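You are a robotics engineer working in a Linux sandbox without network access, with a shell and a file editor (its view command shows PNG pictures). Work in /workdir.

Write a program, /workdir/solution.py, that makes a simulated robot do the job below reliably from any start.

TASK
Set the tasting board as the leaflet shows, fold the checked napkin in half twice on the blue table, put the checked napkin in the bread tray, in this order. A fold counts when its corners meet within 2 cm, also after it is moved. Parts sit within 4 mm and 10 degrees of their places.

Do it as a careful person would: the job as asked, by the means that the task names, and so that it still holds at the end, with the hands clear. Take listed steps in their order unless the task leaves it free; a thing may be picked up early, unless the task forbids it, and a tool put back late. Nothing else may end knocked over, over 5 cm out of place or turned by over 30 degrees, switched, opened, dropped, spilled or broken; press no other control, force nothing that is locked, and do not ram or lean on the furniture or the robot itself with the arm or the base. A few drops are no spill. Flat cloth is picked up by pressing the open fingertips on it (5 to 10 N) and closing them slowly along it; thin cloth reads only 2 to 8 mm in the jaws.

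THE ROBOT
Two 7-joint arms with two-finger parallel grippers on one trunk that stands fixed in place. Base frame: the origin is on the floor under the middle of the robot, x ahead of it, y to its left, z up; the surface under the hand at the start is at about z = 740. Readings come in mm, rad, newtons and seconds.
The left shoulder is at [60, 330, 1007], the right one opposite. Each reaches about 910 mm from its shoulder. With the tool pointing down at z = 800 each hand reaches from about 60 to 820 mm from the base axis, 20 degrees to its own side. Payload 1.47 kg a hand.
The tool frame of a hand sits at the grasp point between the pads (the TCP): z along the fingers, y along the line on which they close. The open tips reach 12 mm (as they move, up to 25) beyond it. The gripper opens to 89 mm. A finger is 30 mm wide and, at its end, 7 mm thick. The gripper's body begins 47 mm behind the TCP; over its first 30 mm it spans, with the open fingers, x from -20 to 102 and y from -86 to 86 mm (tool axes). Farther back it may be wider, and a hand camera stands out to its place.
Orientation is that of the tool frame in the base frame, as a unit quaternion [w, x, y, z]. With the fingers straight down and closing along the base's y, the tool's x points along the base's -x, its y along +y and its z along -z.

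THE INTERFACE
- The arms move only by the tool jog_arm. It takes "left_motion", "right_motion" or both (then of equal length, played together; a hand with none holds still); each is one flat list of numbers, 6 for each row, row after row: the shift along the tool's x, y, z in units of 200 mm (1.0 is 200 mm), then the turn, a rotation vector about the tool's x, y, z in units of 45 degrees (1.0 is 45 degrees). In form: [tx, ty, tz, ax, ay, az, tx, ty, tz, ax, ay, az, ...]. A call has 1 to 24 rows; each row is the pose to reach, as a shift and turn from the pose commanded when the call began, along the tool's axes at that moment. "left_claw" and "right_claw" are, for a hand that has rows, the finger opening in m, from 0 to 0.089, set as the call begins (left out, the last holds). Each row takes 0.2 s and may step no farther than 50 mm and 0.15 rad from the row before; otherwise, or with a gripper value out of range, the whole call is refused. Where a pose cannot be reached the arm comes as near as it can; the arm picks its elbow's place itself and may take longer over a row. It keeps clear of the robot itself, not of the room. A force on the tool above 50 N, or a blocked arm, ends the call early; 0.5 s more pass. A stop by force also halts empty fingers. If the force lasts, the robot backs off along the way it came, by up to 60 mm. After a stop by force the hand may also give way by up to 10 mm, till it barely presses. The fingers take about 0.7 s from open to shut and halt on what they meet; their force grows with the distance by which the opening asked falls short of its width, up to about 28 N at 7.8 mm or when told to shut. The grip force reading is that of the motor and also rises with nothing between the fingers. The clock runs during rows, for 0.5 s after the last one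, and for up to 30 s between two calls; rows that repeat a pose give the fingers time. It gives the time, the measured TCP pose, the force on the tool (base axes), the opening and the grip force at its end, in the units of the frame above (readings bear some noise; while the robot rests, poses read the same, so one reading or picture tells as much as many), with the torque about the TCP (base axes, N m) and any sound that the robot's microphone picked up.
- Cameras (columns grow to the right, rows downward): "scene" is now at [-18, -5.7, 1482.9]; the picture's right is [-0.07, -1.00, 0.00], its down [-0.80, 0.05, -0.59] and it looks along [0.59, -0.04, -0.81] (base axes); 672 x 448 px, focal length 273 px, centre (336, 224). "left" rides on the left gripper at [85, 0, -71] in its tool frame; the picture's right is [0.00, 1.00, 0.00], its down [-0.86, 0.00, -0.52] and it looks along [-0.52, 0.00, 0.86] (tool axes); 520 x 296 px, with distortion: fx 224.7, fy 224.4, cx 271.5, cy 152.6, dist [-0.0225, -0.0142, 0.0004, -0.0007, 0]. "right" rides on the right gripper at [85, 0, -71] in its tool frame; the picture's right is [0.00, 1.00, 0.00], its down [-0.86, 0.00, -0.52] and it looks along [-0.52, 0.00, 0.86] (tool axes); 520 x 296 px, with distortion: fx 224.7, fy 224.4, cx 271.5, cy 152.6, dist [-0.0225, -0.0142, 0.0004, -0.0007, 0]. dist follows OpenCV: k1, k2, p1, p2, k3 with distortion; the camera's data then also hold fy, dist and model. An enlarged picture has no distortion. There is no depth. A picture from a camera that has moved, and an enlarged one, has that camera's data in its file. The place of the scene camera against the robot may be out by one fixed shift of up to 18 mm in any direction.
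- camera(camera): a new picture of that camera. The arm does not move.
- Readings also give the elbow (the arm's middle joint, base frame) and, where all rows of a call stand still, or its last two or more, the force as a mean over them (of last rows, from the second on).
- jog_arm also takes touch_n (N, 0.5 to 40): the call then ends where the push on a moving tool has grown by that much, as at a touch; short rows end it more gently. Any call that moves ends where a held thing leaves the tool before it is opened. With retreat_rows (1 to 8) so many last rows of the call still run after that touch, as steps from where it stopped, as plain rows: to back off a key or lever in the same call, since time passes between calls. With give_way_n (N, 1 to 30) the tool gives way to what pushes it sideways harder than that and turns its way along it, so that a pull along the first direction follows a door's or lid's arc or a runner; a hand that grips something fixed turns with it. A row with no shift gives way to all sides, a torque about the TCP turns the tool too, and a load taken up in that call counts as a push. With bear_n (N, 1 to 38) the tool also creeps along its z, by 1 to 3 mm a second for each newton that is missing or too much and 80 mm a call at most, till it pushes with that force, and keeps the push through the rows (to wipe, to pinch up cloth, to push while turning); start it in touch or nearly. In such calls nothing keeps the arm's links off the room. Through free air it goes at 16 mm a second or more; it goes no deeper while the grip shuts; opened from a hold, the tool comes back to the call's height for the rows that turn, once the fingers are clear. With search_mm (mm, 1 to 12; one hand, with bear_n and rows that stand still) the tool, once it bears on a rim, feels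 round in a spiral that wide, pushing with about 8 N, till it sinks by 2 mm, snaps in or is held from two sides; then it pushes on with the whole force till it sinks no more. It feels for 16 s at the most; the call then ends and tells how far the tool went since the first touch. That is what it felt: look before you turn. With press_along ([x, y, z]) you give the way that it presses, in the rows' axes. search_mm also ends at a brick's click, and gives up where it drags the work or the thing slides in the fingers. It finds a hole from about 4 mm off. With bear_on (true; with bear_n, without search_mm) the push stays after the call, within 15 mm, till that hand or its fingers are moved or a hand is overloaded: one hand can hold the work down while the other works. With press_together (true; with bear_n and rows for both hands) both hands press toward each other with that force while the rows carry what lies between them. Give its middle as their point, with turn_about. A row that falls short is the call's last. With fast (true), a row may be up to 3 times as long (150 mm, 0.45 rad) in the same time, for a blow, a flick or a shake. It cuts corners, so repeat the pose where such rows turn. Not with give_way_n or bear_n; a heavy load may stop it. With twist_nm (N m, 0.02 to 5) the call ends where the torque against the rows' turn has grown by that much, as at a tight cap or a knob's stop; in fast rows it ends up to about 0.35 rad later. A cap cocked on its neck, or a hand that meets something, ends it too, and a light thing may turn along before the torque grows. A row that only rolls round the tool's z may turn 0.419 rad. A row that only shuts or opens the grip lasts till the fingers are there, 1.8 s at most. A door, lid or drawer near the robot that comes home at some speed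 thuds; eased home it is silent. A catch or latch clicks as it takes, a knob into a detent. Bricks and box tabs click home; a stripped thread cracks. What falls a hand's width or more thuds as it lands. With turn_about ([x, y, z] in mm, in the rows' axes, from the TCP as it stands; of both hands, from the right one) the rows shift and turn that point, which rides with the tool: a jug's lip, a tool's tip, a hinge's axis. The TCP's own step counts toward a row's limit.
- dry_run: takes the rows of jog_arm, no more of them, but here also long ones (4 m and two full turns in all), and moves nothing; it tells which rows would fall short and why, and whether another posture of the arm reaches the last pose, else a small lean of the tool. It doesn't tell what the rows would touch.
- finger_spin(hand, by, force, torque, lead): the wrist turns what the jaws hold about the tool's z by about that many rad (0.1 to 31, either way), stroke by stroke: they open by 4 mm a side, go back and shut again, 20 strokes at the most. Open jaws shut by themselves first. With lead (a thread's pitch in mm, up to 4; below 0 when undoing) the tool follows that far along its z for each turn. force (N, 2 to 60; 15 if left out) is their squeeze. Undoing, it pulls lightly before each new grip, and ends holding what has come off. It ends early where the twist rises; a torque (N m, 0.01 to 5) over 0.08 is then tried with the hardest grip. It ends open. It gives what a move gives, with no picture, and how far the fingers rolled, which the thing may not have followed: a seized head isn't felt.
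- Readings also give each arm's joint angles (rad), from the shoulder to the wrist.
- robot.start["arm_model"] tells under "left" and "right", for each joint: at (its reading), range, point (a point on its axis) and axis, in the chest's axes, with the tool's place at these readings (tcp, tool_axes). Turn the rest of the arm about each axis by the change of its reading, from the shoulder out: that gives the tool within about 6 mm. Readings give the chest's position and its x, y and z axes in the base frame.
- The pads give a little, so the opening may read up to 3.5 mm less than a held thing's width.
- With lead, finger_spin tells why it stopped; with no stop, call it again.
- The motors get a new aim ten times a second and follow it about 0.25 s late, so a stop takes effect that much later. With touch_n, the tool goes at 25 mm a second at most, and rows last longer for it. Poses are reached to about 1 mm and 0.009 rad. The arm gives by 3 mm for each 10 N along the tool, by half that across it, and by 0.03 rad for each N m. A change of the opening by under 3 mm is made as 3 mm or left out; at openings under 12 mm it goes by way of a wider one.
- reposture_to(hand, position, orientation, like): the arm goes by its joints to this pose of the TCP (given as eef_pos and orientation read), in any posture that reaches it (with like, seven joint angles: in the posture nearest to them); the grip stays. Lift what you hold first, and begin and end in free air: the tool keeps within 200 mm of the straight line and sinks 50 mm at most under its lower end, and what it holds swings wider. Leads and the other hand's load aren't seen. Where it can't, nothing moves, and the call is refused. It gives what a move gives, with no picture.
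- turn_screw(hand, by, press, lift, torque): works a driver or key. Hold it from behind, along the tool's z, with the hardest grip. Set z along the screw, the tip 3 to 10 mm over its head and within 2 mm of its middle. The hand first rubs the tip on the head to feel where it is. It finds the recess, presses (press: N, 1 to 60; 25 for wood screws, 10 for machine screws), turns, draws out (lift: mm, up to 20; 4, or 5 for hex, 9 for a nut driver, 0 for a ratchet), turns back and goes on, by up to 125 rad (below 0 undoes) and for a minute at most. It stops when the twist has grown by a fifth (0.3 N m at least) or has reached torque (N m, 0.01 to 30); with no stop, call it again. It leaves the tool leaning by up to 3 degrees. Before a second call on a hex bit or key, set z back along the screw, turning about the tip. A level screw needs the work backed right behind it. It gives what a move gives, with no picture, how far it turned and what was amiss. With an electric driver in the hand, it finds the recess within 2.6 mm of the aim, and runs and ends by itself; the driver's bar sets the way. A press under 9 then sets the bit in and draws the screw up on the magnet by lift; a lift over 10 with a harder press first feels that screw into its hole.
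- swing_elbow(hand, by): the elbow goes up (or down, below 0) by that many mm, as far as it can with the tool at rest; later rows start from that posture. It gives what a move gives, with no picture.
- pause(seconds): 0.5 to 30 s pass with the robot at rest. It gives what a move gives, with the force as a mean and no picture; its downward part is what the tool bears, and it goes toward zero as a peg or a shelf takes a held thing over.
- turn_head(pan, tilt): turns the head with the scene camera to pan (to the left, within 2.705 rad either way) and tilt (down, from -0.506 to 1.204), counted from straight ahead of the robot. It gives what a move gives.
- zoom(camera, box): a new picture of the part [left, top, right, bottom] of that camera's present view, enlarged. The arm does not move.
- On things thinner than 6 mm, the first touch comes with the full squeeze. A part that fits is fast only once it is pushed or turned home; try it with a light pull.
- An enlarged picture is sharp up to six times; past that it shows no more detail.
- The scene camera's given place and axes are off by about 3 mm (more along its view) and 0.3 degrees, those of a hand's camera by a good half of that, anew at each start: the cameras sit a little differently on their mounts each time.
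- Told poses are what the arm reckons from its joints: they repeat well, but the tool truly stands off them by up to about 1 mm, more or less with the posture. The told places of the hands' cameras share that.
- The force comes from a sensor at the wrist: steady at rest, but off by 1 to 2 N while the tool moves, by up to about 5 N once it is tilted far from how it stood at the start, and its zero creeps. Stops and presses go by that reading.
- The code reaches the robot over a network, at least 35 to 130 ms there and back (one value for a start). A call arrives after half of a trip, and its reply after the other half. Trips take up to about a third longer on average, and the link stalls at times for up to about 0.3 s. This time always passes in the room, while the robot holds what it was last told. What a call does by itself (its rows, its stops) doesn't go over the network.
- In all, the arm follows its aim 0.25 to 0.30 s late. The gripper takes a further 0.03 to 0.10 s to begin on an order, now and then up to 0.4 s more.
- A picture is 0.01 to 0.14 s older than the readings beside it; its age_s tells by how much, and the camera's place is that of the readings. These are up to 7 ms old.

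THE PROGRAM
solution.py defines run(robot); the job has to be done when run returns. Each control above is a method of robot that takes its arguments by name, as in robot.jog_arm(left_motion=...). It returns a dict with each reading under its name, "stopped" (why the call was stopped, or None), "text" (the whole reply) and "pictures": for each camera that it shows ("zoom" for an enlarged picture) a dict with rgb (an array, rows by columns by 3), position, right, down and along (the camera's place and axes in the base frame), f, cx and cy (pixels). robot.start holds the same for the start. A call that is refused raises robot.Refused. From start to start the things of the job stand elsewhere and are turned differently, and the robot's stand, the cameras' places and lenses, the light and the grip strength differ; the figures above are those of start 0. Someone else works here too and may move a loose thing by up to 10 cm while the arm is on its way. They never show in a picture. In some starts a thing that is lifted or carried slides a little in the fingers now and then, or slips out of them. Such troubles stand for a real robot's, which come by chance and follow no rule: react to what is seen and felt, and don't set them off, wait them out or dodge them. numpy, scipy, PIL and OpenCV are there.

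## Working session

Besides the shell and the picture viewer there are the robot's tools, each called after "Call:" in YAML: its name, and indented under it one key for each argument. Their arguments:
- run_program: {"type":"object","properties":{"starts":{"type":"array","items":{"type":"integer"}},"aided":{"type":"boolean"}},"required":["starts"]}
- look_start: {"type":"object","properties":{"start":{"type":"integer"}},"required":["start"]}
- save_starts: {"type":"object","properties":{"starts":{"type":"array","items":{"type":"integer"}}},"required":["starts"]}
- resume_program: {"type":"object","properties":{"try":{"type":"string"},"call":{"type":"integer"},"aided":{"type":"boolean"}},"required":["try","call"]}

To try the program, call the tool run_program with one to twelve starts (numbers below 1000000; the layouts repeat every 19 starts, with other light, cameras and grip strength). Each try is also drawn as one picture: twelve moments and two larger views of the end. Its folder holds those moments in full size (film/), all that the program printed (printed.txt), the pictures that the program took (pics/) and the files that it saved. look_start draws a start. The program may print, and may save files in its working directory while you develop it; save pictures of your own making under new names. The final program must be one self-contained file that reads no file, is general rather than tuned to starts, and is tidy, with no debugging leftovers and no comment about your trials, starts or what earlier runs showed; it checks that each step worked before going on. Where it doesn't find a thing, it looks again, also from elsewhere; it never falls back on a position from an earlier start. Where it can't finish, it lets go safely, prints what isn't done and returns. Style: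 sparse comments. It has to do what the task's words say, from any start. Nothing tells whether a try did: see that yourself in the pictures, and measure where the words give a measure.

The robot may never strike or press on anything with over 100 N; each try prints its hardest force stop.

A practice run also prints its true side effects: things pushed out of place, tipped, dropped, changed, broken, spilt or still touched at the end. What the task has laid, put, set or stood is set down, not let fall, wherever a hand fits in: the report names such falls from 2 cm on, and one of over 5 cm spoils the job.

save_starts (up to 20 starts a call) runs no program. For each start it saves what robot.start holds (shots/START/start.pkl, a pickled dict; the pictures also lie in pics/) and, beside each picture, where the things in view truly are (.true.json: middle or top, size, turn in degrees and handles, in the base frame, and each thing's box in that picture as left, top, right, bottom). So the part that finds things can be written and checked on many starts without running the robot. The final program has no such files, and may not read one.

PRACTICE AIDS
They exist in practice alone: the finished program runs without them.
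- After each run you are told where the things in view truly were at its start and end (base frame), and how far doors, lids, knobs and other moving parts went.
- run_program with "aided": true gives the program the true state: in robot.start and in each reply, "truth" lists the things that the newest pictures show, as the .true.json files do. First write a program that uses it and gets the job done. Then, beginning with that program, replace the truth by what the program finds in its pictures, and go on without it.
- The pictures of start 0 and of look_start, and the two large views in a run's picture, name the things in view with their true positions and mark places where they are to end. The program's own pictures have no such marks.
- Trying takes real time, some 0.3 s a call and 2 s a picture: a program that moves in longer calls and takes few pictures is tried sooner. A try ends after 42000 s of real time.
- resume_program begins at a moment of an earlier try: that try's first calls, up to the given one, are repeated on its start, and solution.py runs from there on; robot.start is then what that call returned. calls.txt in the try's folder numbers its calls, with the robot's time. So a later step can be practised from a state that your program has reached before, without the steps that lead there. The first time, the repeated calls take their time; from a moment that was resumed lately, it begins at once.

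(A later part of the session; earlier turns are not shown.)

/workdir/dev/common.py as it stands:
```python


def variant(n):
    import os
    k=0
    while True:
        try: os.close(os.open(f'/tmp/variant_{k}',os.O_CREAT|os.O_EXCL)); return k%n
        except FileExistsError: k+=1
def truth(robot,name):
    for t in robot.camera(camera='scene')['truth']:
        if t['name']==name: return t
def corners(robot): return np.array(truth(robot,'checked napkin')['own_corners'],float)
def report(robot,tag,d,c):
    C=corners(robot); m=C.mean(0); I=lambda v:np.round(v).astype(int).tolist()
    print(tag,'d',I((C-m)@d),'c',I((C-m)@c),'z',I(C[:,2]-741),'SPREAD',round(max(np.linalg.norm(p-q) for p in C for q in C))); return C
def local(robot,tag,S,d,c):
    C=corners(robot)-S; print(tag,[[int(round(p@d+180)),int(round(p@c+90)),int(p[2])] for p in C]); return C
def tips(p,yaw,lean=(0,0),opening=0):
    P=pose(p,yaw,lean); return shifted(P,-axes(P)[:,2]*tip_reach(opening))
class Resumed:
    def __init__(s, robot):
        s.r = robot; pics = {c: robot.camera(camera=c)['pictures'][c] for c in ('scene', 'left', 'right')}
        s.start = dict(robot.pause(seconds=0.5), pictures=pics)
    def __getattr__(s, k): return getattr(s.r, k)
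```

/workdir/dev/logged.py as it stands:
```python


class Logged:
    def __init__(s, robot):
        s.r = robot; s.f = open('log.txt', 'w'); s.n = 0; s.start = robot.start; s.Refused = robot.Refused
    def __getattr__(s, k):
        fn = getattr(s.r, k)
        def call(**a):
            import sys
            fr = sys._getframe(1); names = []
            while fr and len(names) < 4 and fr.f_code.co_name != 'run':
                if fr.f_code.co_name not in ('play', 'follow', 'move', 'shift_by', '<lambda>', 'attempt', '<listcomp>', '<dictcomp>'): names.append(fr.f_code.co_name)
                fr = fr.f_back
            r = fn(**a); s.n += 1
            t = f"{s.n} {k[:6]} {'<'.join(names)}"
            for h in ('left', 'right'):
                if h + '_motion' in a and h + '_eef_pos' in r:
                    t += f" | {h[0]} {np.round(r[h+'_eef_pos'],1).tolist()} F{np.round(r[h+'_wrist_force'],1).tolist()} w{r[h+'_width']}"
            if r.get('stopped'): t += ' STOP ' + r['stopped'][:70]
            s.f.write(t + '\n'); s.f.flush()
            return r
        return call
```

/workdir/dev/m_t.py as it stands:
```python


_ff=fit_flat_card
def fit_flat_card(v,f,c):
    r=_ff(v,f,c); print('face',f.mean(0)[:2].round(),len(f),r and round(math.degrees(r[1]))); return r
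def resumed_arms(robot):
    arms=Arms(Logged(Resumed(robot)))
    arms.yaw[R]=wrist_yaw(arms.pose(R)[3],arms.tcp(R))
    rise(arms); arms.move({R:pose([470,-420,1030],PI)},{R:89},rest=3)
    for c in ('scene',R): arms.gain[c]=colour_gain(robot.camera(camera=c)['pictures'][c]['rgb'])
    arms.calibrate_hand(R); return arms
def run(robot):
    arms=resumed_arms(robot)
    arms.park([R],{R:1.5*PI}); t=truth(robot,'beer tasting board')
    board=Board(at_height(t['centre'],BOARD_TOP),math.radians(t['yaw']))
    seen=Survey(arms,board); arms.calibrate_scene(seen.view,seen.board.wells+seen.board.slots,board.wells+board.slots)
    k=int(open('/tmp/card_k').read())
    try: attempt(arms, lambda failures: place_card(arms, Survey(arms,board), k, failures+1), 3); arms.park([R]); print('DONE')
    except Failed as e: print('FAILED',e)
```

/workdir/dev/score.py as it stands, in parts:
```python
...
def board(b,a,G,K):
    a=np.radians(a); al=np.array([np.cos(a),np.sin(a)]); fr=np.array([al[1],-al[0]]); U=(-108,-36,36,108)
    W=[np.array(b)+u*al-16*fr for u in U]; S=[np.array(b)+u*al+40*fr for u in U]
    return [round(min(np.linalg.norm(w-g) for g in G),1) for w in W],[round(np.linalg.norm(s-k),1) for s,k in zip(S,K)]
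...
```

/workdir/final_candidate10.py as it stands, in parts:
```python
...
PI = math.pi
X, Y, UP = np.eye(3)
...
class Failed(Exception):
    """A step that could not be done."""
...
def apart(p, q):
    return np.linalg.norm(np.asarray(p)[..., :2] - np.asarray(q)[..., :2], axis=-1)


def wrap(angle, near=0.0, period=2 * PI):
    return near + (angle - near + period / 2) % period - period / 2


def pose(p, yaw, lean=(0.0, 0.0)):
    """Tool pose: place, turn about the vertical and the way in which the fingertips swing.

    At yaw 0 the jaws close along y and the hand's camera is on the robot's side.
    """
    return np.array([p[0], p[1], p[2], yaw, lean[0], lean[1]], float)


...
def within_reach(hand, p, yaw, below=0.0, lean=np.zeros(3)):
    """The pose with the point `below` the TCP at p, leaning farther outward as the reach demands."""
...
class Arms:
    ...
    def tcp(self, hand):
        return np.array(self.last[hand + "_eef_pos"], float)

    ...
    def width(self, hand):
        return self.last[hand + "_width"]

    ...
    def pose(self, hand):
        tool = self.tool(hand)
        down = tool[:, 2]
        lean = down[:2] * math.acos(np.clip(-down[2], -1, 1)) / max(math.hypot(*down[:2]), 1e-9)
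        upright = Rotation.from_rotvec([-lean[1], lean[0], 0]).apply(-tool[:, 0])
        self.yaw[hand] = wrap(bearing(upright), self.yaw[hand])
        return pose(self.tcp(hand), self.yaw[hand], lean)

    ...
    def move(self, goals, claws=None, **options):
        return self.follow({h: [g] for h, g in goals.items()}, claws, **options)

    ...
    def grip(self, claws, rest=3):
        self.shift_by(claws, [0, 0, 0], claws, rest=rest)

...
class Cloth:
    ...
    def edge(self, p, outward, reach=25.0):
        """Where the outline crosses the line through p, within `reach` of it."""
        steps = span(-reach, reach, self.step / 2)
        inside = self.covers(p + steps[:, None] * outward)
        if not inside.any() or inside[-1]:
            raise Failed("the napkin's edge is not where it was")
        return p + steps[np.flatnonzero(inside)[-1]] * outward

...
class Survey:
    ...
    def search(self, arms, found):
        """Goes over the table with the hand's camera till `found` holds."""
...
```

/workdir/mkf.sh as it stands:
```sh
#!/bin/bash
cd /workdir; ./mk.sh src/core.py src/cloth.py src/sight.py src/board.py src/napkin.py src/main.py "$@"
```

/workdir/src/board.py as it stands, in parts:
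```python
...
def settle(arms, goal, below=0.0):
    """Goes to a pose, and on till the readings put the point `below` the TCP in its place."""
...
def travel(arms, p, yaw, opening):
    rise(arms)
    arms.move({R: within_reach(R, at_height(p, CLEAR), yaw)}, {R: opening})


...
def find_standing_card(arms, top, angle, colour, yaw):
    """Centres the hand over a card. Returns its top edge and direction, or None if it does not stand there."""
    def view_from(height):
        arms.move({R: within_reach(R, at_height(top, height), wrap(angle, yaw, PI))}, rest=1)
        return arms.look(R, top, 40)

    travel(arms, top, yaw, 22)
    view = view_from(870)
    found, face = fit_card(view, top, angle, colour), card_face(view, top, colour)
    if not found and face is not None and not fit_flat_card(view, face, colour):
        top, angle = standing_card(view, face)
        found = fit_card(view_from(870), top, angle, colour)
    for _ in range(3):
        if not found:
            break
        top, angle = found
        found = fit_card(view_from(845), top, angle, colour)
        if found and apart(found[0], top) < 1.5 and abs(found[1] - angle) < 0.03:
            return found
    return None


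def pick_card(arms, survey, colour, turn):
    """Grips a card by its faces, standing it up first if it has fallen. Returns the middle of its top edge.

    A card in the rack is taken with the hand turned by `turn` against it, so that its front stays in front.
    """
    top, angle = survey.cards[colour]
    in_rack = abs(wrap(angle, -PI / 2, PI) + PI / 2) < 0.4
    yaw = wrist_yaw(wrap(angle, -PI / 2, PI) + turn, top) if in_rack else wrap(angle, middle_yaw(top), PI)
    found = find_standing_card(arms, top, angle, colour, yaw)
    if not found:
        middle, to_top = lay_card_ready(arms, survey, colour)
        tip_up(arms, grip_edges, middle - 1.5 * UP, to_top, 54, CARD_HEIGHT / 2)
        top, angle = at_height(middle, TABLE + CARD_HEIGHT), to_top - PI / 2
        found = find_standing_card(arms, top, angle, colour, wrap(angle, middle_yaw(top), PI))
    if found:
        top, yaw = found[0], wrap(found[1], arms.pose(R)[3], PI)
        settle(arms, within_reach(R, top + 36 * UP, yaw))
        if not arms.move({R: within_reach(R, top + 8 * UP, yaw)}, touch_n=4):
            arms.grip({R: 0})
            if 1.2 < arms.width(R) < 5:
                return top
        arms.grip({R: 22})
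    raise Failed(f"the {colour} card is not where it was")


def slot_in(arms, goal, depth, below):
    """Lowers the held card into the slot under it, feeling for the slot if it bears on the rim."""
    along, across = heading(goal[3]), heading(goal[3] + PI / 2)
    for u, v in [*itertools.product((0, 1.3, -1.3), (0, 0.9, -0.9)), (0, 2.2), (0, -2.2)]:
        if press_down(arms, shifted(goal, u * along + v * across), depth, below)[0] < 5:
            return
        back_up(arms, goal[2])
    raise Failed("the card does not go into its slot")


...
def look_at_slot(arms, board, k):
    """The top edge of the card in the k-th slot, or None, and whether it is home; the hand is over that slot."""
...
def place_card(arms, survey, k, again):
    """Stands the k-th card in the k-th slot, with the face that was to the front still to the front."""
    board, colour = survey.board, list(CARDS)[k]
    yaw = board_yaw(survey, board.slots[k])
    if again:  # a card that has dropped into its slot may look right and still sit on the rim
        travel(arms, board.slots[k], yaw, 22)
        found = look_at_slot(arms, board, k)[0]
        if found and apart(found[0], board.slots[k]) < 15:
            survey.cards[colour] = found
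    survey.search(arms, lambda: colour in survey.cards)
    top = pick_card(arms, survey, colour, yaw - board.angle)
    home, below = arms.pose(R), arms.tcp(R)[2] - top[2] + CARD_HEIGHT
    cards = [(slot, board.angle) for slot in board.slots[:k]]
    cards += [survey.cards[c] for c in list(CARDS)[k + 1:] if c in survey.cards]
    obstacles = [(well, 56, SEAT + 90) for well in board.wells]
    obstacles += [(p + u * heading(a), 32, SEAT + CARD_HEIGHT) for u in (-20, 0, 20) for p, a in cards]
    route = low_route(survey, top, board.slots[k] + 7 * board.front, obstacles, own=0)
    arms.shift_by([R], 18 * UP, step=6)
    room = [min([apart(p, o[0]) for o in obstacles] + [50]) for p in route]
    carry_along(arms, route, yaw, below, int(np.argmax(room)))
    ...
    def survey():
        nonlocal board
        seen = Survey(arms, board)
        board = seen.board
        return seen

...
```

```bash
cd /workdir && python - <<'E'
p='src/board.py'; s=open(p).read()
old=s[s.index("    if found:\n        top, yaw = found[0], wrap(found[1], arms.pose(R)[3], PI)"):s.index("def slot_in(")]
new='''    if not found:
        raise Failed(f"the {colour} card is not where it was")
    return grip_card(arms, *found)


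'''
s=s.replace(old,new)
s=s.replace('''def pick_card(arms''','''def grip_card(arms, top, angle):
    """Grips the card that stands under the hand by its faces. Returns the middle of its top edge."""
    yaw = wrap(angle, arms.pose(R)[3], PI)
    settle(arms, within_reach(R, top + 36 * UP, yaw))
    if not arms.move({R: within_reach(R, top + 8 * UP, yaw)}, touch_n=4):
        arms.grip({R: 0})
        if 1.2 < arms.width(R) < 5:
            return top
    arms.grip({R: 22})
    raise Failed("the card is not in the hand")


def pick_card(arms''')
s=s.replace('"""Grips a card by its faces, standing it up first if it has fallen. Returns the middle of its top edge.','"""Takes a card, standing it up first if it has fallen. Returns the middle of its top edge.')
old=s[s.index("    if again:  # a card"):s.index("    home, below = arms.pose(R), arms.tcp(R)[2]")]
new='''    found, in_slot = None, False
    if again:
        travel(arms, board.slots[k], yaw, 22)
        found, in_slot = look_at_slot(arms, board, k)
    if in_slot:  # a card that has dropped in may look right and still sit on the rim
        top = grip_card(arms, *found)
    else:
        if found and apart(found[0], board.slots[k]) < 15:
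            survey.cards[colour] = found
        survey.search(arms, lambda: colour in survey.cards)
        top = pick_card(arms, survey, colour, yaw - board.angle)
'''
s=s.replace(old,new)
open(p,'w').write(s)
E
sed -n '/^def grip_card/,/^def slot_in/p;/^def place_card/,/^def attempt/p' src/board.py; cat /tmp/card_k; ./mkf.sh dev/logged.py dev/common.py dev/m_t.py
```

```text
def grip_card(arms, top, angle):
    """Grips the card that stands under the hand by its faces. Returns the middle of its top edge."""
    yaw = wrap(angle, arms.pose(R)[3], PI)
    settle(arms, within_reach(R, top + 36 * UP, yaw))
    if not arms.move({R: within_reach(R, top + 8 * UP, yaw)}, touch_n=4):
        arms.grip({R: 0})
        if 1.2 < arms.width(R) < 5:
            return top
    arms.grip({R: 22})
    raise Failed("the card is not in the hand")


def pick_card(arms, survey, colour, turn):
    """Takes a card, standing it up first if it has fallen. Returns the middle of its top edge.

    A card in the rack is taken with the hand turned by `turn` against it, so that its front stays in front.
    """
    top, angle = survey.cards[colour]
    in_rack = abs(wrap(angle, -PI / 2, PI) + PI / 2) < 0.4
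    yaw = wrist_yaw(wrap(angle, -PI / 2, PI) + turn, top) if in_rack else wrap(angle, middle_yaw(top), PI)
    found = find_standing_card(arms, top, angle, colour, yaw)
    if not found:
        middle, to_top = lay_card_ready(arms, survey, colour)
        tip_up(arms, grip_edges, middle - 1.5 * UP, to_top, 54, CARD_HEIGHT / 2)
        top, angle = at_height(middle, TABLE + CARD_HEIGHT), to_top - PI / 2
        found = find_standing_card(arms, top, angle, colour, wrap(angle, middle_yaw(top), PI))
    if not found:
        raise Failed(f"the {colour} card is not where it was")
    return grip_card(arms, *found)


def slot_in(arms, goal, depth, below):
def place_card(arms, survey, k, again):
    """Stands the k-th card in the k-th slot, with the face that was to the front still to the front."""
    board, colour = survey.board, list(CARDS)[k]
    yaw = board_yaw(survey, board.slots[k])
    found, in_slot = None, False
    if again:
        travel(arms, board.slots[k], yaw, 22)
        found, in_slot = look_at_slot(arms, board, k)
    if in_slot:  # a card that has dropped in may look right and still sit on the rim
        top = grip_card(arms, *found)
    else:
        if found and apart(found[0], board.slots[k]) < 15:
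            survey.cards[colour] = found
        survey.search(arms, lambda: colour in survey.cards)
        top = pick_card(arms, survey, colour, yaw - board.angle)
    home, below = arms.pose(R), arms.tcp(R)[2] - top[2] + CARD_HEIGHT
    cards = [(slot, board.angle) for slot in board.slots[:k]]
    cards += [survey.cards[c] for c in list(CARDS)[k + 1:] if c in survey.cards]
    obstacles = [(well, 56, SEAT + 90) for well in board.wells]
    obstacles += [(p + u * heading(a), 32, SEAT + CARD_HEIGHT) for u in (-20, 0, 20) for p, a in cards]
    route = low_route(survey, top, board.slots[k] + 7 * board.front, obstacles, own=0)
    arms.shift_by([R], 18 * UP, step=6)
    room = [min([apart(p, o[0]) for o in obstacles] + [50]) for p in route]
    carry_along(arms, route, yaw, below, int(np.argmax(room)))
    try:
        board = insert_card(arms, board, k, yaw, below, askew=board.distance(top) < 5)
    except Failed:
        if arms.width(R) > 1.2:
            carry_along(arms, route[::-1], home[3], below + 10, len(route) - 1 - int(np.argmax(room)))
            slot_in(arms, shifted(home, 17 * UP), 17, below)
            arms.grip({R: 22})
        raise
    lean = 0.08 * board.front  # keeps the opening finger off the glass
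    arms.move({R: shifted(arms.pose(R), np.r_[(arms.tcp(R)[2] - SEAT - 6) * lean + 2 * UP, 0, -lean[:2]])}, rest=1)
    arms.grip({R: 13})
    if not look_at_slot(arms, board, k)[1]:
        raise Failed(f"the {colour} card does not stand in its slot")


def attempt(arms, step, tries=4):
0
```

Call:
resume_program:
  try: "216_start302"
  call: 162
  aided: true

```text
start 302: the program ran to its end; ended at 326 s after 83 calls; force stops 0; side effects: none; picture: runs/220_start302/film.png
truly, at the start (base frame, mm): beer tasting board middle [696.0, -337.0, 751.0], turned 71.0 degrees; tasting glass middle [493.0, -179.0, 784.0], turned -18.0 degrees; wheat beer card middle [420.0, -358.0, 770.0], turned -90.0 degrees; tasting glass middle [534.0, -323.0, 784.0], turned -154.0 degrees; pale beer card middle [420.0, -226.0, 770.0], turned -90.0 degrees; tasting glass middle [473.0, -524.0, 784.0], turned 129.0 degrees; amber beer card middle [420.0, -424.0, 770.0], turned -90.0 degrees; tasting glass middle [352.0, -210.0, 784.0], turned -144.0 degrees; hoppy beer card middle [420.0, -292.0, 770.0], turned -90.0 degrees; checked napkin middle [563.0, 62.0, 740.0], its own corners [[379.0, 250.0, 741.0], [378.0, -112.0, 741.0], [738.0, -120.0, 741.0], [739.0, 243.0, 741.0]], 100% lying open; blue table top [695.0, 20.0, 740.0], turned -90.0 degrees; bread tray top [592.0, 406.0, 745.0], turned -87.0 degrees
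truly, at the end (base frame, mm): beer tasting board middle [700.0, -339.0, 751.0], turned 73.0 degrees; tasting glass middle [716.0, -230.0, 793.0], turned -16.0 degrees; wheat beer card middle [708.0, -454.0, 774.0], turned 73.0 degrees; tasting glass middle [673.0, -368.0, 793.0], turned -152.0 degrees; pale beer card middle [420.0, -226.0, 770.0], turned -90.0 degrees; tasting glass middle [652.0, -437.0, 793.0], turned 127.0 degrees; amber beer card middle [420.0, -424.0, 770.0], turned -90.0 degrees; tasting glass middle [695.0, -298.0, 793.0], turned -142.0 degrees; hoppy beer card middle [420.0, -292.0, 770.0], turned -90.0 degrees; checked napkin middle [563.0, 62.0, 740.0], its own corners [[379.0, 250.0, 741.0], [378.0, -112.0, 741.0], [738.0, -120.0, 741.0], [739.0, 243.0, 741.0]], 100% lying open; blue table top [695.0, 20.0, 740.0], turned -90.0 degrees; bread tray top [592.0, 406.0, 745.0], turned -87.0 degrees; bread tray middle [592.0, 406.0, 755.0], turned -87.0 degrees
DONE
```

```bash
cd /workdir; ./mkf.sh; ls runs/204_start283 runs/209* runs/210* | head -60; for r in runs/209* runs/210* runs/211* runs/212* runs/217* runs/219*; do echo $r; cat $r/printed.txt | head -8; done; sed -n 335,352p runs/204_start283/calls.txt | cut -c1-200
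```

```text
runs/204_start283:
calls.txt
film
film.png
pics
printed.txt
solution.py

runs/209_start283:
calls.txt
film
film.png
pics
printed.txt
solution.py

runs/210_start283:
calls.txt
film
film.png
pics
printed.txt
solution.py
runs/209_start283
{'G': (36, 57)}
[535.  -0. 741.]
flat [[-4,7,0],[-5,-9,0]] shut [[9,16,4],[5,-3,6]] w 1.9 1.9
landed w 1.9 2.4 [ 2.3 -1.9 -1.2] [-3.1  2.4  2. ]
FOLD [[16,13,11],[-3,-6,-5],[1,7,1]] C1-C2 [2, 4, -6] = 16 runs/210_start283
{'G': (27, 48)}
[535.  -0. 741.]
flat [[-4,7,0],[-5,-9,0]] shut [[16,-3,10],[8,-5,12]] w 1.7 1.9
landed w 1.7 1.9 [-0.5 -0.2 -0.4] [-0.1  0.5  0.4]
FOLD [[-117,9,11],[71,2,-6],[1,5,1]] C1-C2 [-126, 69, -4] = 149 runs/211_start283
{'G': (36, 57), 'du': 11, 'dv': 6}
[535.  -0. 741.]
flat [[-4,7,0],[-5,-9,0]] shut [[11,11,2],[4,-4,6]] w 2.4 1.9
landed w 2.4 2.4 [ 2.2 -1.7 -1.3] [-2.7  2.3  1.5]
FOLD [[10,8,11],[-1,-5,-6],[2,7,1]] C1-C2 [2, 4, -5] = 13 runs/212_start223
{'G': (36, 57), 'du': 11, 'dv': 6}
[520.  60. 741.]
flat [[-3,2,1],[-6,-10,0]] shut [[11,16,4],[5,-2,5]] w 2.4 2.0
landed w 2.4 2.4 [ 2.9 -1.7 -0.7] [-2.8  1.7  1.1]
FOLD [[11,9,11],[1,-4,-5],[2,7,1]] C1-C2 [1, 4, -5] = 12 runs/217_start283
{'G': (36, 57), 'du': 10, 'dv': 6, 'ru': 4}
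[535.  -0. 741.]
flat [[-4,7,0],[-5,-9,0]] shut [[9,15,4],[5,-4,5]] w 1.9 1.9
landed w 1.9 2.4 [ 2.5 -1.9 -1.1] [-2.9  2.5  2. ]
FOLD [[12,10,11],[-1,-6,-6],[2,5,1]] C1-C2 [2, 5, -3] = 13 runs/219_start283
{'G': (35, 53), 'du': 6, 'dv': 1, 'ru': 2}
[535.  -0. 741.]
flat [[-4,7,0],[-5,-9,0]] shut [[11,16,1],[8,-2,10]] w 1.9 1.9
landed w 1.9 2.4 [ 2.6 -2.2 -1.7] [-2.8  2.8  2.1]
FOLD [[11,8,11],[-3,-8,-5],[1,4,1]] C1-C2 [3, 6, -3] = 13 335 453.5 s jog_arm
336 453.6 s camera
337 453.7 s zoom
338 457.2 s jog_arm
339 461.8 s jog_arm
340 463.9 s swing_elbow
341 464.8 s jog_arm
342 466.4 s jog_arm
343 467.4 s jog_arm
344 468.6 s jog_arm
345 469.5 s jog_arm
346 470.5 s jog_arm
347 471.3 s jog_arm
348 476.9 s jog_arm
349 478.6 s jog_arm
350 479.8 s jog_arm
351 480.9 s jog_arm
352 484.3 s jog_arm
```

```bash
cd /workdir && cat dev/score.py; ls /tmp/r*.txt; head -c 1500 /tmp/r216.txt
```

```text
import numpy as np,sys
def spread(C): C=np.array(C,float); return round(max(np.linalg.norm(p-q) for p in C for q in C),1)
def board(b,a,G,K):
    a=np.radians(a); al=np.array([np.cos(a),np.sin(a)]); fr=np.array([al[1],-al[0]]); U=(-108,-36,36,108)
    W=[np.array(b)+u*al-16*fr for u in U]; S=[np.array(b)+u*al+40*fr for u in U]
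    return [round(min(np.linalg.norm(w-g) for g in G),1) for w in W],[round(np.linalg.norm(s-k),1) for s,k in zip(S,K)]
for n,(b,a,G,K,C) in eval(open(sys.argv[1]).read()).items():
    g,k=board(b,a,G,K); print(n,'napkin',spread(C),'glass',max(g),'card',max(k))
/tmp/r213.txt
/tmp/r216.txt
{299:((657,-221),-80,[(652,-112),(666,-182),(679,-253),(692,-324)],[(596,-122),(612,-194),(622,-264),(635,-335)],[[589,407,747],[588,413,748],[593,420,753],[592,416,746]]),
300:((661,-245),-96,[(673,-282),(682,-210),(667,-353),(688,-138)],[(630,-133),(623,-204),(616,-277),(609,-347)],[[644,328,747],[639,333,748],[641,337,753],[644,336,746]]),
301:((589,-335),-88,[(602,-226),(605,-299),(609,-442),(606,-370)],[(543,-228),(546,-300),(548,-374),(550,-445)],[[652,325,747],[646,329,748],[655,333,752],[657,336,746]]),
302:((697,-337),71,[(716,-229),(670,-366),(646,-433),(693,-296)],[(702,-456),(725,-385),(749,-316),(770,-248)],[[650,314,746],[645,314,747],[648,318,750],[664,333,746]]),
303:((626,-311),-85,[(632,-202),(640,-273),(646,-345),(652,-417)],[(575,-206),(581,-278),(588,-351),(594,-422)],[[696,345,747],[692,349,748],[696,354,752],[698,353,746]]),
304:((652,-415),-76,[(643,-304),(660,-375),(677,-446),(694,-515)],[(586,-319),(603,-390),(619,-459),(637,-530)],[[641,253,747],[648,264,747],[655,269,753],[646,263,746]]),
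305:((581,-243),-88,[(593,-134),(595,-205),(598,-278),(600,-350)],[(536,-135),(537,-208),(540,-280),(542,-352)],[[479,369,747],[485,376,747],[487,380,754],[483,379,746]]),
306:((656,-468),-83,[(659,-357),(666,-429),(675,-502),(685,-573)],[(601,-365),(610,-438),(619,-509),(628,-580)],[[679,183,746],[680,187,748],[690,197,755],[684,197,746]]),
307:((560,-363),84,[(555,-253),(540,-396),(533,-467),(549,-324)],[(591,-474),(598,-402),(606,-331),(614,-259)],[[511,293,747
```

```bash
cd /workdir && grep -n "def variant" -A8 dev/common.py; echo "[dict(G=(33,52),du=2,dv=0,ru=0)]" > /tmp/variants; ./mkf.sh dev/common.py dev/m_hand3.py; grep -h "landed" runs/19[01]*/printed.txt runs/189*/printed.txt | head
```

```text
3:def variant(n):
4-    import os
5-    k=0
6-    while True:
7-        try: os.close(os.open(f'/tmp/variant_{k}',os.O_CREAT|os.O_EXCL)); return k%n
8-        except FileExistsError: k+=1
9-def truth(robot,name):
10-    for t in robot.camera(camera='scene')['truth']:
11-        if t['name']==name: return t
```

Call:
resume_program:
  try: "204_start283"
  call: 337
  aided: true

```text
start 283: the program ran to its end; ended at 496 s after 30 calls; force stops 0; side effects: none; picture: runs/221_start283/film.png
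truly, at the start (base frame, mm): beer tasting board middle [696.0, -337.0, 751.0], turned 71.0 degrees; tasting glass middle [493.0, -179.0, 784.0], turned -18.0 degrees; wheat beer card middle [420.0, -358.0, 770.0], turned -90.0 degrees; tasting glass middle [534.0, -323.0, 784.0], turned -154.0 degrees; pale beer card middle [420.0, -225.0, 770.0], turned -90.0 degrees; tasting glass middle [474.0, -523.0, 784.0], turned 129.0 degrees; amber beer card middle [420.0, -424.0, 770.0], turned -90.0 degrees; tasting glass middle [352.0, -210.0, 784.0], turned -144.0 degrees; hoppy beer card middle [420.0, -292.0, 770.0], turned -90.0 degrees; checked napkin middle [563.0, 62.0, 740.0], its own corners [[379.0, 250.0, 741.0], [378.0, -112.0, 741.0], [738.0, -120.0, 741.0], [739.0, 243.0, 741.0]], 100% lying open; blue table top [695.0, 20.0, 740.0], turned -90.0 degrees; bread tray top [591.0, 406.0, 745.0], turned -87.0 degrees
truly, at the end (base frame, mm): beer tasting board middle [696.0, -337.0, 751.0], turned 71.0 degrees; tasting glass middle [716.0, -229.0, 793.0], turned -18.0 degrees; wheat beer card middle [700.0, -453.0, 774.0], turned 71.0 degrees; tasting glass middle [669.0, -365.0, 793.0], turned -154.0 degrees; pale beer card middle [724.0, -384.0, 774.0], turned 71.0 degrees; tasting glass middle [645.0, -434.0, 793.0], turned 129.0 degrees; amber beer card middle [748.0, -317.0, 774.0], turned 71.0 degrees; tasting glass middle [692.0, -297.0, 793.0], turned -144.0 degrees; hoppy beer card middle [769.0, -249.0, 774.0], turned 71.0 degrees; checked napkin middle [609.0, 80.0, 744.0], its own corners [[601.0, 203.0, 742.0], [603.0, 203.0, 742.0], [596.0, 204.0, 748.0], [597.0, 191.0, 741.0]], 27% lying open; blue table top [695.0, 20.0, 740.0], turned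 -90.0 degrees; bread tray top [591.0, 406.0, 745.0], turned -87.0 degrees; bread tray middle [591.0, 406.0, 755.0], turned -87.0 degrees
{'G': (33, 52), 'du': 2, 'dv': 0, 'ru': 0}
[535.  -0. 741.]
flat [[-4,7,0],[-5,-9,0]] shut [[11,15,1],[8,-2,9]] w 1.9 1.9
landed w 1.9 2.4 [ 2.1 -2.  -1.2] [-2.9  2.4  1.9]
FOLD [[13,8,11],[-4,-10,-6],[1,7,1]] C1-C2 [4, 6, -6] = 15
```

```bash
cd /workdir && echo "[dict(G=(31,52),du=0,dv=0,ru=0)]" > /tmp/variants; ls runs/221_start283/pics
```

```text
381_zoom.json
381_zoom.png
382_scene.json
382_scene.png
383_left.json
383_left.png
384_right.json
384_right.png
386_scene.json
386_scene.png
392_left.json
392_left.png
398_left.json
398_left.png
399_scene.json
399_scene.png
402_left.json
402_left.png
409_scene.json
409_scene.png
410_scene.json
410_scene.png
411_zoom.json
411_zoom.png
```

Call:
resume_program:
  try: "204_start283"
  call: 337
  aided: true

```text
start 283: the program ran to its end; ended at 497 s after 30 calls; force stops 0; side effects: none; picture: runs/222_start283/film.png
truly, at the start (base frame, mm): beer tasting board middle [696.0, -337.0, 751.0], turned 71.0 degrees; tasting glass middle [493.0, -179.0, 784.0], turned -18.0 degrees; wheat beer card middle [420.0, -358.0, 770.0], turned -90.0 degrees; tasting glass middle [534.0, -323.0, 784.0], turned -154.0 degrees; pale beer card middle [420.0, -225.0, 770.0], turned -90.0 degrees; tasting glass middle [474.0, -523.0, 784.0], turned 129.0 degrees; amber beer card middle [420.0, -424.0, 770.0], turned -90.0 degrees; tasting glass middle [352.0, -210.0, 784.0], turned -144.0 degrees; hoppy beer card middle [420.0, -292.0, 770.0], turned -90.0 degrees; checked napkin middle [563.0, 62.0, 740.0], its own corners [[379.0, 250.0, 741.0], [378.0,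 -112.0, 741.0], [738.0, -120.0, 741.0], [739.0, 243.0, 741.0]], 100% lying open; blue table top [695.0, 20.0, 740.0], turned -90.0 degrees; bread tray top [591.0, 406.0, 745.0], turned -87.0 degrees
truly, at the end (base frame, mm): beer tasting board middle [696.0, -337.0, 751.0], turned 71.0 degrees; tasting glass middle [716.0, -229.0, 793.0], turned -18.0 degrees; wheat beer card middle [700.0, -453.0, 774.0], turned 71.0 degrees; tasting glass middle [669.0, -365.0, 793.0], turned -154.0 degrees; pale beer card middle [724.0, -384.0, 774.0], turned 71.0 degrees; tasting glass middle [645.0, -434.0, 793.0], turned 129.0 degrees; amber beer card middle [748.0, -317.0, 774.0], turned 71.0 degrees; tasting glass middle [692.0, -297.0, 793.0], turned -144.0 degrees; hoppy beer card middle [769.0, -249.0, 774.0], turned 71.0 degrees; checked napkin middle [609.0, 63.0, 747.0], its own corners [[595.0, 199.0, 742.0], [593.0, -9.0, 744.0], [595.0, 192.0, 749.0], [592.0, 188.0, 741.0]], 27% lying open; blue table top [695.0, 20.0, 740.0], turned -90.0 degrees; bread tray top [591.0, 406.0, 745.0], turned -87.0 degrees; bread tray middle [591.0, 406.0, 755.0], turned -87.0 degrees
{'G': (31, 52), 'du': 0, 'dv': 0, 'ru': 0}
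[535.  -0. 741.]
flat [[-4,7,0],[-5,-9,0]] shut [[13,10,10],[7,-1,12]] w 1.7 1.9
landed w 1.7 1.9 [ 0.2 -0.1 -0.6] [-0.3  0.3  0.9]
FOLD [[-139,5,10],[140,-1,-6],[3,8,1]] C1-C2 [-144, 141, -5] = 208
```

```bash
cd /workdir; for r in runs/188* runs/189* runs/190* runs/191*; do echo $r; head -5 $r/printed.txt; echo; done; ls runs/*/log.txt | tail -20
```

```text
runs/188_start226
face [ 756. -415.] 2019 None
face [ 756. -415.] 1970 None
face [ 508. -305.] 2051 243
face [ 500. -300.] 2108 90
an arm was stopped: stopped in row 1 (right hand): the held thing left the tool; the commanded pose is now the measured one; trying again

runs/189_start223
{'side': 16}
FOLD [[16,12,11],[1,-9,-6],[3,3,1]] C1-C2 [4, 11, 0] = 16 
runs/190_start223
{'side': -8}
FOLD [[8,10,11],[2,-4,-6],[2,9,1]] C1-C2 [-2, 6, -7] = 14 
runs/191_start223
{'share': 0.85}
FOLD [[10,4,11],[0,-7,-6],[2,5,1]] C1-C2 [6, 7, -3] = 12 
runs/187_start228/log.txt
runs/187_start230/log.txt
runs/187_start237/log.txt
runs/187_start239/log.txt
runs/187_start249/log.txt
runs/188_start226/log.txt
runs/193_start253/log.txt
runs/194_start253/log.txt
runs/196_start272/log.txt
runs/197_start272/log.txt
runs/198_start266/log.txt
runs/199_start266/log.txt
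runs/200_start266/log.txt
runs/201_start272/log.txt
runs/202_start272/log.txt
runs/203_start272/log.txt
runs/206_start283/log.txt
runs/208_start278/log.txt
runs/218_start302/log.txt
runs/220_start302/log.txt
```

```bash
cd /workdir && cat dev/mont.py | head -30; ls runs/222_start283/pics runs/212_start223/pics | grep left.png
```

```text
import sys, glob
from PIL import Image, ImageDraw
out=sys.argv[1]; cols=int(sys.argv[2]); sc=float(sys.argv[3]); fs=sys.argv[4:]
ims=[Image.open(f).convert('RGB') for f in fs]
ims=[i.resize((int(i.width*sc),int(i.height*sc)),Image.LANCZOS) for i in ims]
w=max(i.width for i in ims);h=max(i.height for i in ims)
rows=(len(ims)+cols-1)//cols
M=Image.new('RGB',(w*cols,h*rows))
for k,i in enumerate(ims):
    ImageDraw.Draw(i).text((3,3),fs[k].split('/')[-1][:-4],fill=(255,255,0))
    M.paste(i,(w*(k%cols),h*(k//cols)))
M.save(out)
392_left.png
401_left.png
407_left.png
411_left.png
383_left.png
392_left.png
398_left.png
402_left.png
```

```bash
cd /workdir && cat dev/logged.py; f=runs/187_start223/log.txt; n=$(grep -n swing $f | tail -1 | cut -d: -f1); sed -n "$n,$((n+10))p" $f | cut -c1-220
```

```text
class Logged:
    def __init__(s, robot):
        s.r = robot; s.f = open('log.txt', 'w'); s.n = 0; s.start = robot.start; s.Refused = robot.Refused
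    def __getattr__(s, k):
        fn = getattr(s.r, k)
        def call(**a):
            import sys
            fr = sys._getframe(1); names = []
            while fr and len(names) < 4 and fr.f_code.co_name != 'run':
                if fr.f_code.co_name not in ('play', 'follow', 'move', 'shift_by', '<lambda>', 'attempt', '<listcomp>', '<dictcomp>'): names.append(fr.f_code.co_name)
                fr = fr.f_back
            r = fn(**a); s.n += 1
            t = f"{s.n} {k[:6]} {'<'.join(names)}"
            for h in ('left', 'right'):
                if h + '_motion' in a and h + '_eef_pos' in r:
                    t += f" | {h[0]} {np.round(r[h+'_eef_pos'],1).tolist()} F{np.round(r[h+'_wrist_force'],1).tolist()} w{r[h+'_width']}"
            if r.get('stopped'): t += ' STOP ' + r['stopped'][:70]
            s.f.write(t + '\n'); s.f.flush()
            return r
        return call
355 swing_ take_open_corner<take_open_corner<second_fold<fold_napkin
356 jog_ar take_open_corner<take_open_corner<second_fold<fold_napkin | l [320.5, -1.0, 806.5] F[0.8, -0.2, -0.4] w84.8
357 jog_ar take_open_corner<take_open_corner<second_fold<fold_napkin | l [367.8, -0.1, 775.5] F[0.7, 0.0, -0.3] w84.8
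358 jog_ar grip<take_open_corner<take_open_corner<second_fold | l [367.7, -0.1, 775.5] F[0.7, 0.1, -0.5] w60.1
359 jog_ar grip<take_open_corner<take_open_corner<second_fold | l [367.7, -0.1, 775.5] F[0.8, -0.1, -0.3] w40.0
360 jog_ar grip<take_open_corner<take_open_corner<second_fold | l [367.7, -0.1, 775.6] F[0.7, -0.1, -0.3] w20.0
361 jog_ar grip<take_open_corner<take_open_corner<second_fold | l [367.8, -0.1, 775.5] F[0.7, -0.2, -0.4] w2.0
362 jog_ar grip<take_open_corner<take_open_corner<second_fold | l [367.7, -0.1, 775.5] F[0.8, -0.1, -0.3] w2.0
363 camera truth<corners<note<take_open_corner
364 jog_ar flip<flip<second_fold<fold_napkin | l [556.8, 169.4, 857.9] F[2.4, -2.2, -1.4] w2.0 | r [635.9, 83.1, 861.2] F[-2.2, 2.0, 1.3] w2.0
365 jog_ar flip<flip<second_fold<fold_napkin | l [607.9, 222.7, 781.1] F[3.7, -2.5, -1.7] w2.0 | r [678.6, 138.1, 778.4] F[-2.5, 2.3, 1.8] w2.4
```

```bash
cd /workdir && python - <<'E'
import glob,re
for f in sorted(glob.glob('runs/*/log.txt')):
    L=open(f).read().split('\n')
    idx=[i for i,l in enumerate(L) if 'grip<take_open_corner' in l and '| l' in l]
    if not idx: continue
    i=idx[-1]
    w=[re.search(r'w([\d.]+)$',L[j]) for j in (i-1,i)]
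    fl=[l for l in L[i:i+5] if ' flip<' in l and '| l' in l and '| r' in l]
    print(f[5:17],[m and m.group(1) for m in w],[re.findall(r'F(\[.*?\]) w([\d.]+)',l)[0] for l in fl[:2]])
E
```

```text
075_start1/l ['2.1', '2.1'] []
075_start11/ ['2.1', '2.1'] []
075_start13/ ['2.3', '2.3'] []
075_start14/ ['1.9', '1.9'] []
075_start15/ ['2.0', '2.0'] []
075_start7/l ['2.0', '2.0'] []
086_start6/l ['2.0', '2.0'] []
087_start0/l ['2.5', '2.5'] []
087_start10/ ['2.1', '2.1'] []
087_start11/ ['2.1', '2.1'] []
087_start17/ ['2.0', '2.0'] []
087_start18/ ['2.3', '2.3'] []
087_start3/l ['2.5', '2.5'] []
087_start6/l ['2.0', '2.0'] []
097_start1/l ['2.1', '2.1'] []
097_start12/ ['2.4', '2.4'] []
097_start13/ ['2.3', '2.3'] []
097_start14/ ['1.9', '1.9'] []
097_start2/l ['2.5', '2.5'] []
097_start3/l ['2.5', '2.5'] []
097_start7/l ['2.0', '2.0'] []
097_start9/l ['2.2', '2.2'] []
102_start12/ ['2.0', '2.0'] []
102_start13/ ['2.0', '2.0'] []
102_start16/ ['2.4', '2.4'] []
102_start17/ ['2.4', '2.4'] []
102_start2/l ['2.5', '2.5'] []
102_start3/l ['2.5', '2.5'] []
102_start5/l ['1.9', '1.9'] []
102_start9/l ['1.9', '1.9'] []
103_start101 ['2.5', '2.5'] []
103_start102 ['2.0', '2.0'] []
103_start103 ['2.1', '2.1'] []
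103_start105 ['2.0', '2.0'] []
103_start106 ['2.4', '2.4'] []
103_start107 ['2.4', '2.4'] []
103_start108 ['2.0', '2.0'] []
106_start101 ['2.2', '2.2'] [('[0.4, -0.8, -0.4]', '2.2'), ('[0.2, 0.0, 0.3]', '2.2')]
106_start103 ['2.1', '2.1'] [('[0.0, -1.8, -0.5]', '2.1'), ('[0.4, -1.9, -0.5]', '2.1')]
106_start104 ['2.0', '2.0'] [('[0.4, -1.0, -0.3]', '2.0'), ('[0.4, -1.5, -0.3]', '2.0')]
106_start107 ['1.9', '1.9'] [('[1.8, -2.0, -1.4]', '1.9'), ('[3.3, -2.7, -1.3]', '1.9')]
106_start109 ['2.0', '2.0'] [('[0.2, -0.3, 0.0]', '2.0'), ('[0.5, -0.4, -0.3]', '2.0')]
106_start110 ['2.5', '2.5'] [('[-0.6, -0.3, -0.2]', '2.5'), ('[-1.2, -0.2, -0.2]', '2.5')]
106_start111 ['2.4', '2.4'] [('[1.3, -1.0, -0.6]', '2.4'), ('[2.6, -1.8, -0.4]', '2.4')]
112_start113 ['2.4', '2.4'] [('[0.9, -1.1, -0.9]', '2.4'), ('[1.9, -1.6, -1.0]', '2.4')]
112_start115 ['1.9', '1.9'] [('[-0.6, -0.4, -0.3]', '1.9'), ('[-0.8, -0.5, 0.5]', '1.9')]
112_start116 ['1.9', '1.9'] [('[0.1, -1.0, -1.5]', '1.9'), ('[0.5, -0.4, -0.6]', '1.9')]
112_start117 ['2.1', '2.1'] [('[1.2, -1.0, -0.6]', '2.1'), ('[1.4, -0.8, 1.2]', '2.1')]
112_start118 ['1.9', '1.9'] [('[1.9, -1.6, -0.8]', '1.9'), ('[3.3, -1.5, -0.1]', '1.9')]
112_start119 ['2.1', '2.1'] [('[0.8, -0.3, -0.2]', '2.1'), ('[0.8, -0.7, 1.6]', '2.1')]
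114_start112 ['2.3', '2.3'] [('[0.8, -1.1, -0.5]', '2.3'), ('[1.7, -1.7, -1.0]', '2.3')]
114_start114 ['1.9', '1.9'] [('[-0.2, -1.4, -0.1]', '1.9'), ('[-1.0, -2.0, 1.9]', '1.9')]
114_start119 ['2.1', '2.1'] [('[1.9, -1.4, -0.2]', '2.1'), ('[3.0, -2.4, -0.6]', '2.1')]
114_start120 ['2.0', '2.0'] [('[1.6, -1.7, 0.0]', '2.0'), ('[2.0, -1.9, 1.3]', '2.0')]
114_start121 ['2.0', '2.0'] [('[0.7, -0.8, 0.0]', '2.0'), ('[0.7, -0.5, 1.4]', '2.0')]
114_start122 ['1.9', '1.9'] [('[1.8, -1.6, -0.6]', '1.9'), ('[2.8, -2.5, -0.7]', '1.9')]
114_start124 ['2.3', '2.3'] [('[1.1, -1.5, -0.5]', '2.3'), ('[2.2, -2.1, -0.5]', '2.3')]
121_start128 ['2.1', '2.1'] [('[1.3, -1.2, -0.5]', '2.1'), ('[2.2, -2.1, -0.1]', '2.3')]
121_start129 ['1.9', '1.9'] [('[1.1, -1.7, -0.7]', '1.9'), ('[2.6, -2.2, -1.4]', '1.9')]
121_start130 ['2.6', '2.6'] [('[0.6, -1.7, -0.6]', '2.6'), ('[1.2, -1.6, -1.0]', '2.6')]
121_start131 ['2.0', '2.0'] [('[0.9, -0.4, -0.3]', '2.0'), ('[1.0, -0.6, 0.7]', '2.0')]
121_start132 ['2.2', '2.2'] [('[0.1, -0.2, -0.1]', '2.2'), ('[1.4, -0.9, 0.0]', '2.2')]
121_start133 ['1.9', '1.9'] [('[1.2, -1.8, -0.4]', '1.9'), ('[2.3, -2.7, -0.3]', '1.9')]
121_start134 ['2.0', '2.0'] [('[2.1, -2.2, 0.1]', '2.0'), ('[2.4, -1.8, -1.3]', '2.0')]
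121_start135 ['1.9', '1.9'] [('[0.5, -0.8, -0.8]', '1.9'), ('[0.9, -1.1, 0.3]', '1.9')]
121_start136 ['2.0', '2.0'] [('[0.8, -0.6, -1.0]', '2.0'), ('[1.6, -1.0, -0.4]', '2.0')]
122_start125 ['2.1', '2.1'] [('[-0.2, -1.7, -0.1]', '2.1'), ('[0.9, -2.7, 0.0]', '2.1')]
122_start126 ['2.3', '2.3'] [('[1.4, -1.8, -1.6]', '2.3'), ('[2.0, -2.3, -1.1]', '2.3')]
122_start127 ['2.1', '2.1'] [('[0.9, -1.1, -0.2]', '2.1'), ('[0.7, -0.9, 0.4]', '2.1')]
122_start128 ['2.1', '2.1'] [('[0.6, -0.4, -0.1]', '2.1'), ('[0.5, -0.8, 0.7]', '2.1')]
125_start134 ['2.4', '2.4'] [('[0.6, -1.0, -0.7]', '2.4'), ('[0.8, -0.6, 1.4]', '2.4')]
125_start137 ['2.4', '2.4'] [('[1.3, -2.1, -0.5]', '2.4'), ('[1.7, -2.1, -0.4]', '2.4')]
125_start138 ['2.0', '2.0'] [('[2.0, -1.9, -1.4]', '2.0'), ('[2.9, -2.3, -0.9]', '2.0')]
125_start140 ['2.0', '2.0'] [('[1.0, -1.3, 0.0]', '2.0'), ('[1.4, -1.7, 0.3]', '2.3')]
125_start141 ['2.3', '2.3'] [('[2.5, -1.8, -1.1]', '2.3'), ('[3.6, -2.5, -0.6]', '2.3')]
125_start142 ['1.9', '1.9'] [('[-0.2, -0.9, -0.2]', '1.9'), ('[-0.3, -1.5, 0.4]', '1.9')]
125_start143 ['2.0', '2.0'] [('[0.7, -0.1, -0.9]', '2.0'), ('[-0.1, -0.5, 0.3]', '2.0')]
125_start144 ['2.0', '2.0'] [('[1.3, -1.6, -1.1]', '2.0'), ('[2.0, -2.0, -0.4]', '2.0')]
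125_start145 ['1.9', '1.9'] [('[1.7, -2.0, -0.6]', '1.9'), ('[2.5, -2.4, -0.4]', '1.9')]
125_start147 ['2.4', '2.4'] [('[0.8, -2.0, -0.7]', '2.4'), ('[2.2, -2.5, -0.1]', '2.4')]
143_start139 ['1.9', '1.9'] [('[0.0, 0.0, 0.3]', '1.9'), ('[0.6, -0.5, 2.1]', '1.9')]
143_start144 ['2.0', '2.0'] [('[-0.1, -0.3, -0.8]', '2.0'), ('[0.2, -0.4, -0.5]', '2.0')]
143_start146 ['2.4', '2.4'] [('[-0.2, 0.3, -0.6]', '2.4'), ('[0.0, -0.1, -0.6]', '2.4')]
143_start147 ['2.4', '2.4'] [('[1.5, -2.1, -0.4]', '2.4'), ('[2.6, -3.0, -0.8]', '2.4')]
143_start148 ['2.3', '2.3'] [('[0.9, -1.5, -0.9]', '2.3'), ('[2.7, -2.2, -1.0]', '2.3')]
143_start149 ['2.0', '2.0'] [('[1.0, 0.8, -0.4]', '2.0'), ('[1.4, 0.9, -0.3]', '2.0')]
143_start150 ['2.3', '2.3'] [('[-0.2, -1.4, 0.4]', '2.3'), ('[0.3, -1.8, -0.3]', '2.3')]
143_start151 ['2.0', '2.0'] [('[0.7, -0.6, -0.7]', '2.0'), ('[0.8, -0.6, 0.0]', '2.0')]
143_start152 ['2.3', '2.3'] [('[1.0, -1.1, -0.8]', '2.3'), ('[2.3, -1.9, -0.1]', '2.3')]
143_start153 ['1.9', '1.9'] [('[-0.1, -1.3, -0.7]', '1.9'), ('[0.1, -1.2, 1.2]', '1.9')]
143_start154 ['2.0', '2.0'] [('[0.2, -1.0, 0.3]', '2.0'), ('[-0.2, -0.8, 2.3]', '2.0')]
143_start158 ['2.6', '2.6'] [('[1.2, -0.4, -0.7]', '2.6'), ('[1.7, -0.8, -0.4]', '2.6')]
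147_start159 ['2.0', '2.0'] [('[1.1, -0.6, 0.6]', '2.0'), ('[1.0, -0.8, 2.4]', '2.0')]
147_start160 ['1.9', '1.9'] [('[1.9, -1.7, -0.3]', '1.9'), ('[3.0, -2.5, -0.6]', '1.9')]
147_start161 ['2.3', '2.3'] [('[1.1, -1.1, -0.8]', '2.3'), ('[1.6, -1.9, -1.0]', '2.3')]
147_start162 ['2.1', '2.1'] [('[0.9, -0.1, -1.6]', '2.1'), ('[1.0, -0.4, 0.8]', '2.1')]
147_start163 ['2.0', '2.0'] [('[0.6, -0.9, -0.4]', '2.0'), ('[0.2, -0.9, -0.3]', '2.0')]
147_start164 ['2.0', '2.0'] [('[1.2, -1.2, -1.8]', '2.0'), ('[1.6, -1.2, -0.8]', '2.0')]
147_start165 ['2.3', '2.3'] [('[1.3, -0.9, 0.2]', '2.3'), ('[2.3, -1.0, 0.1]', '2.3')]
147_start166 ['2.3', '2.3'] [('[0.0, -1.5, -1.1]', '2.3'), ('[0.6, -2.4, -0.5]', '2.3')]
147_start167 ['2.4', '2.4'] [('[1.1, -1.5, -0.6]', '2.4'), ('[1.9, -2.2, -0.8]', '2.4')]
147_start168 ['2.4', '2.4'] [('[1.5, -0.9, -0.6]', '2.4'), ('[1.6, -1.8, -0.9]', '2.4')]
147_start169 ['2.0', '2.0'] [('[0.2, -1.2, -1.3]', '2.0'), ('[1.3, -1.6, -1.7]', '2.0')]
147_start170 ['2.4', '2.4'] [('[0.5, -1.4, -0.7]', '2.4'), ('[1.3, -1.8, -0.7]', '2.4')]
157_start171 ['1.9', '1.9'] [('[1.4, -1.9, -1.2]', '1.9'), ('[2.1, -2.3, -0.8]', '1.9')]
157_start172 ['2.4', '2.4'] [('[1.3, -1.3, -0.3]', '2.4'), ('[2.1, -2.2, -0.7]', '2.4')]
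157_start173 ['2.1', '2.1'] [('[2.1, -1.8, 0.1]', '2.1'), ('[2.7, -2.0, 0.0]', '2.1')]
157_start174 ['2.1', '2.1'] [('[0.6, -1.7, -0.7]', '2.1'), ('[2.1, -2.6, -1.1]', '2.1')]
157_start175 ['2.4', '2.4'] [('[1.8, -1.6, -0.6]', '2.4'), ('[2.9, -2.1, -0.2]', '2.4')]
157_start176 ['2.0', '2.0'] [('[0.5, -0.7, 0.0]', '2.0'), ('[1.3, -1.0, -0.5]', '2.0')]
157_start177 ['2.0', '2.0'] [('[1.1, -0.6, -0.9]', '2.0'), ('[2.1, -1.0, -1.4]', '2.0')]
157_start178 ['2.1', '2.1'] [('[0.6, -0.7, -0.6]', '2.1'), ('[0.4, -0.8, 0.2]', '2.1')]
157_start179 ['2.0', '2.0'] [('[0.5, -0.6, -0.7]', '2.0'), ('[0.9, -0.6, 0.6]', '2.0')]
157_start180 ['1.9', '1.9'] [('[2.9, -2.6, -0.2]', '1.9'), ('[3.4, -2.2, -0.2]', '1.9')]
157_start181 ['1.9', '1.9'] [('[0.5, -1.2, -0.8]', '1.9'), ('[0.3, -1.5, 1.9]', '1.9')]
157_start182 ['2.5', '2.5'] [('[1.1, -0.1, -0.7]', '2.5'), ('[2.2, -0.9, -0.7]', '2.5')]
187_start220 ['2.1', '2.1'] [('[2.5, -2.2, -0.6]', '2.1'), ('[2.6, -2.6, -0.8]', '2.1')]
187_start221 ['2.0', '2.0'] [('[0.8, -1.0, -0.3]', '2.0'), ('[0.8, -0.7, 0.5]', '2.0')]
187_start222 ['2.4', '2.4'] [('[1.5, -0.8, 0.3]', '2.4'), ('[3.0, -1.5, -0.1]', '2.4')]
187_start223 ['2.0', '2.0'] [('[2.4, -2.2, -1.4]', '2.0'), ('[3.7, -2.5, -1.7]', '2.0')]
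187_start224 ['2.0', '2.0'] [('[0.5, -0.1, 0.1]', '2.0'), ('[0.4, -0.1, 0.7]', '2.0')]
187_start225 ['1.9', '1.9'] [('[1.6, -1.5, -1.0]', '1.9'), ('[2.7, -2.5, -0.8]', '1.9')]
187_start228 ['2.0', '2.0'] [('[0.9, -1.4, 0.1]', '2.0'), ('[1.6, -1.4, 0.1]', '2.0')]
187_start230 ['2.4', '2.4'] [('[1.4, -1.5, -0.7]', '2.4'), ('[2.0, -2.1, -0.8]', '2.4')]
187_start237 ['2.3', '2.3'] [('[1.5, -1.3, -0.7]', '2.3'), ('[1.7, -1.9, -0.8]', '2.3')]
187_start239 ['2.0', '2.0'] [('[1.6, -2.2, -0.6]', '2.0'), ('[2.4, -2.8, 0.2]', '2.0')]
187_start249 ['2.5', '2.5'] [('[0.2, -1.0, -0.1]', '2.5'), ('[0.7, -0.9, 0.2]', '2.5')]
```

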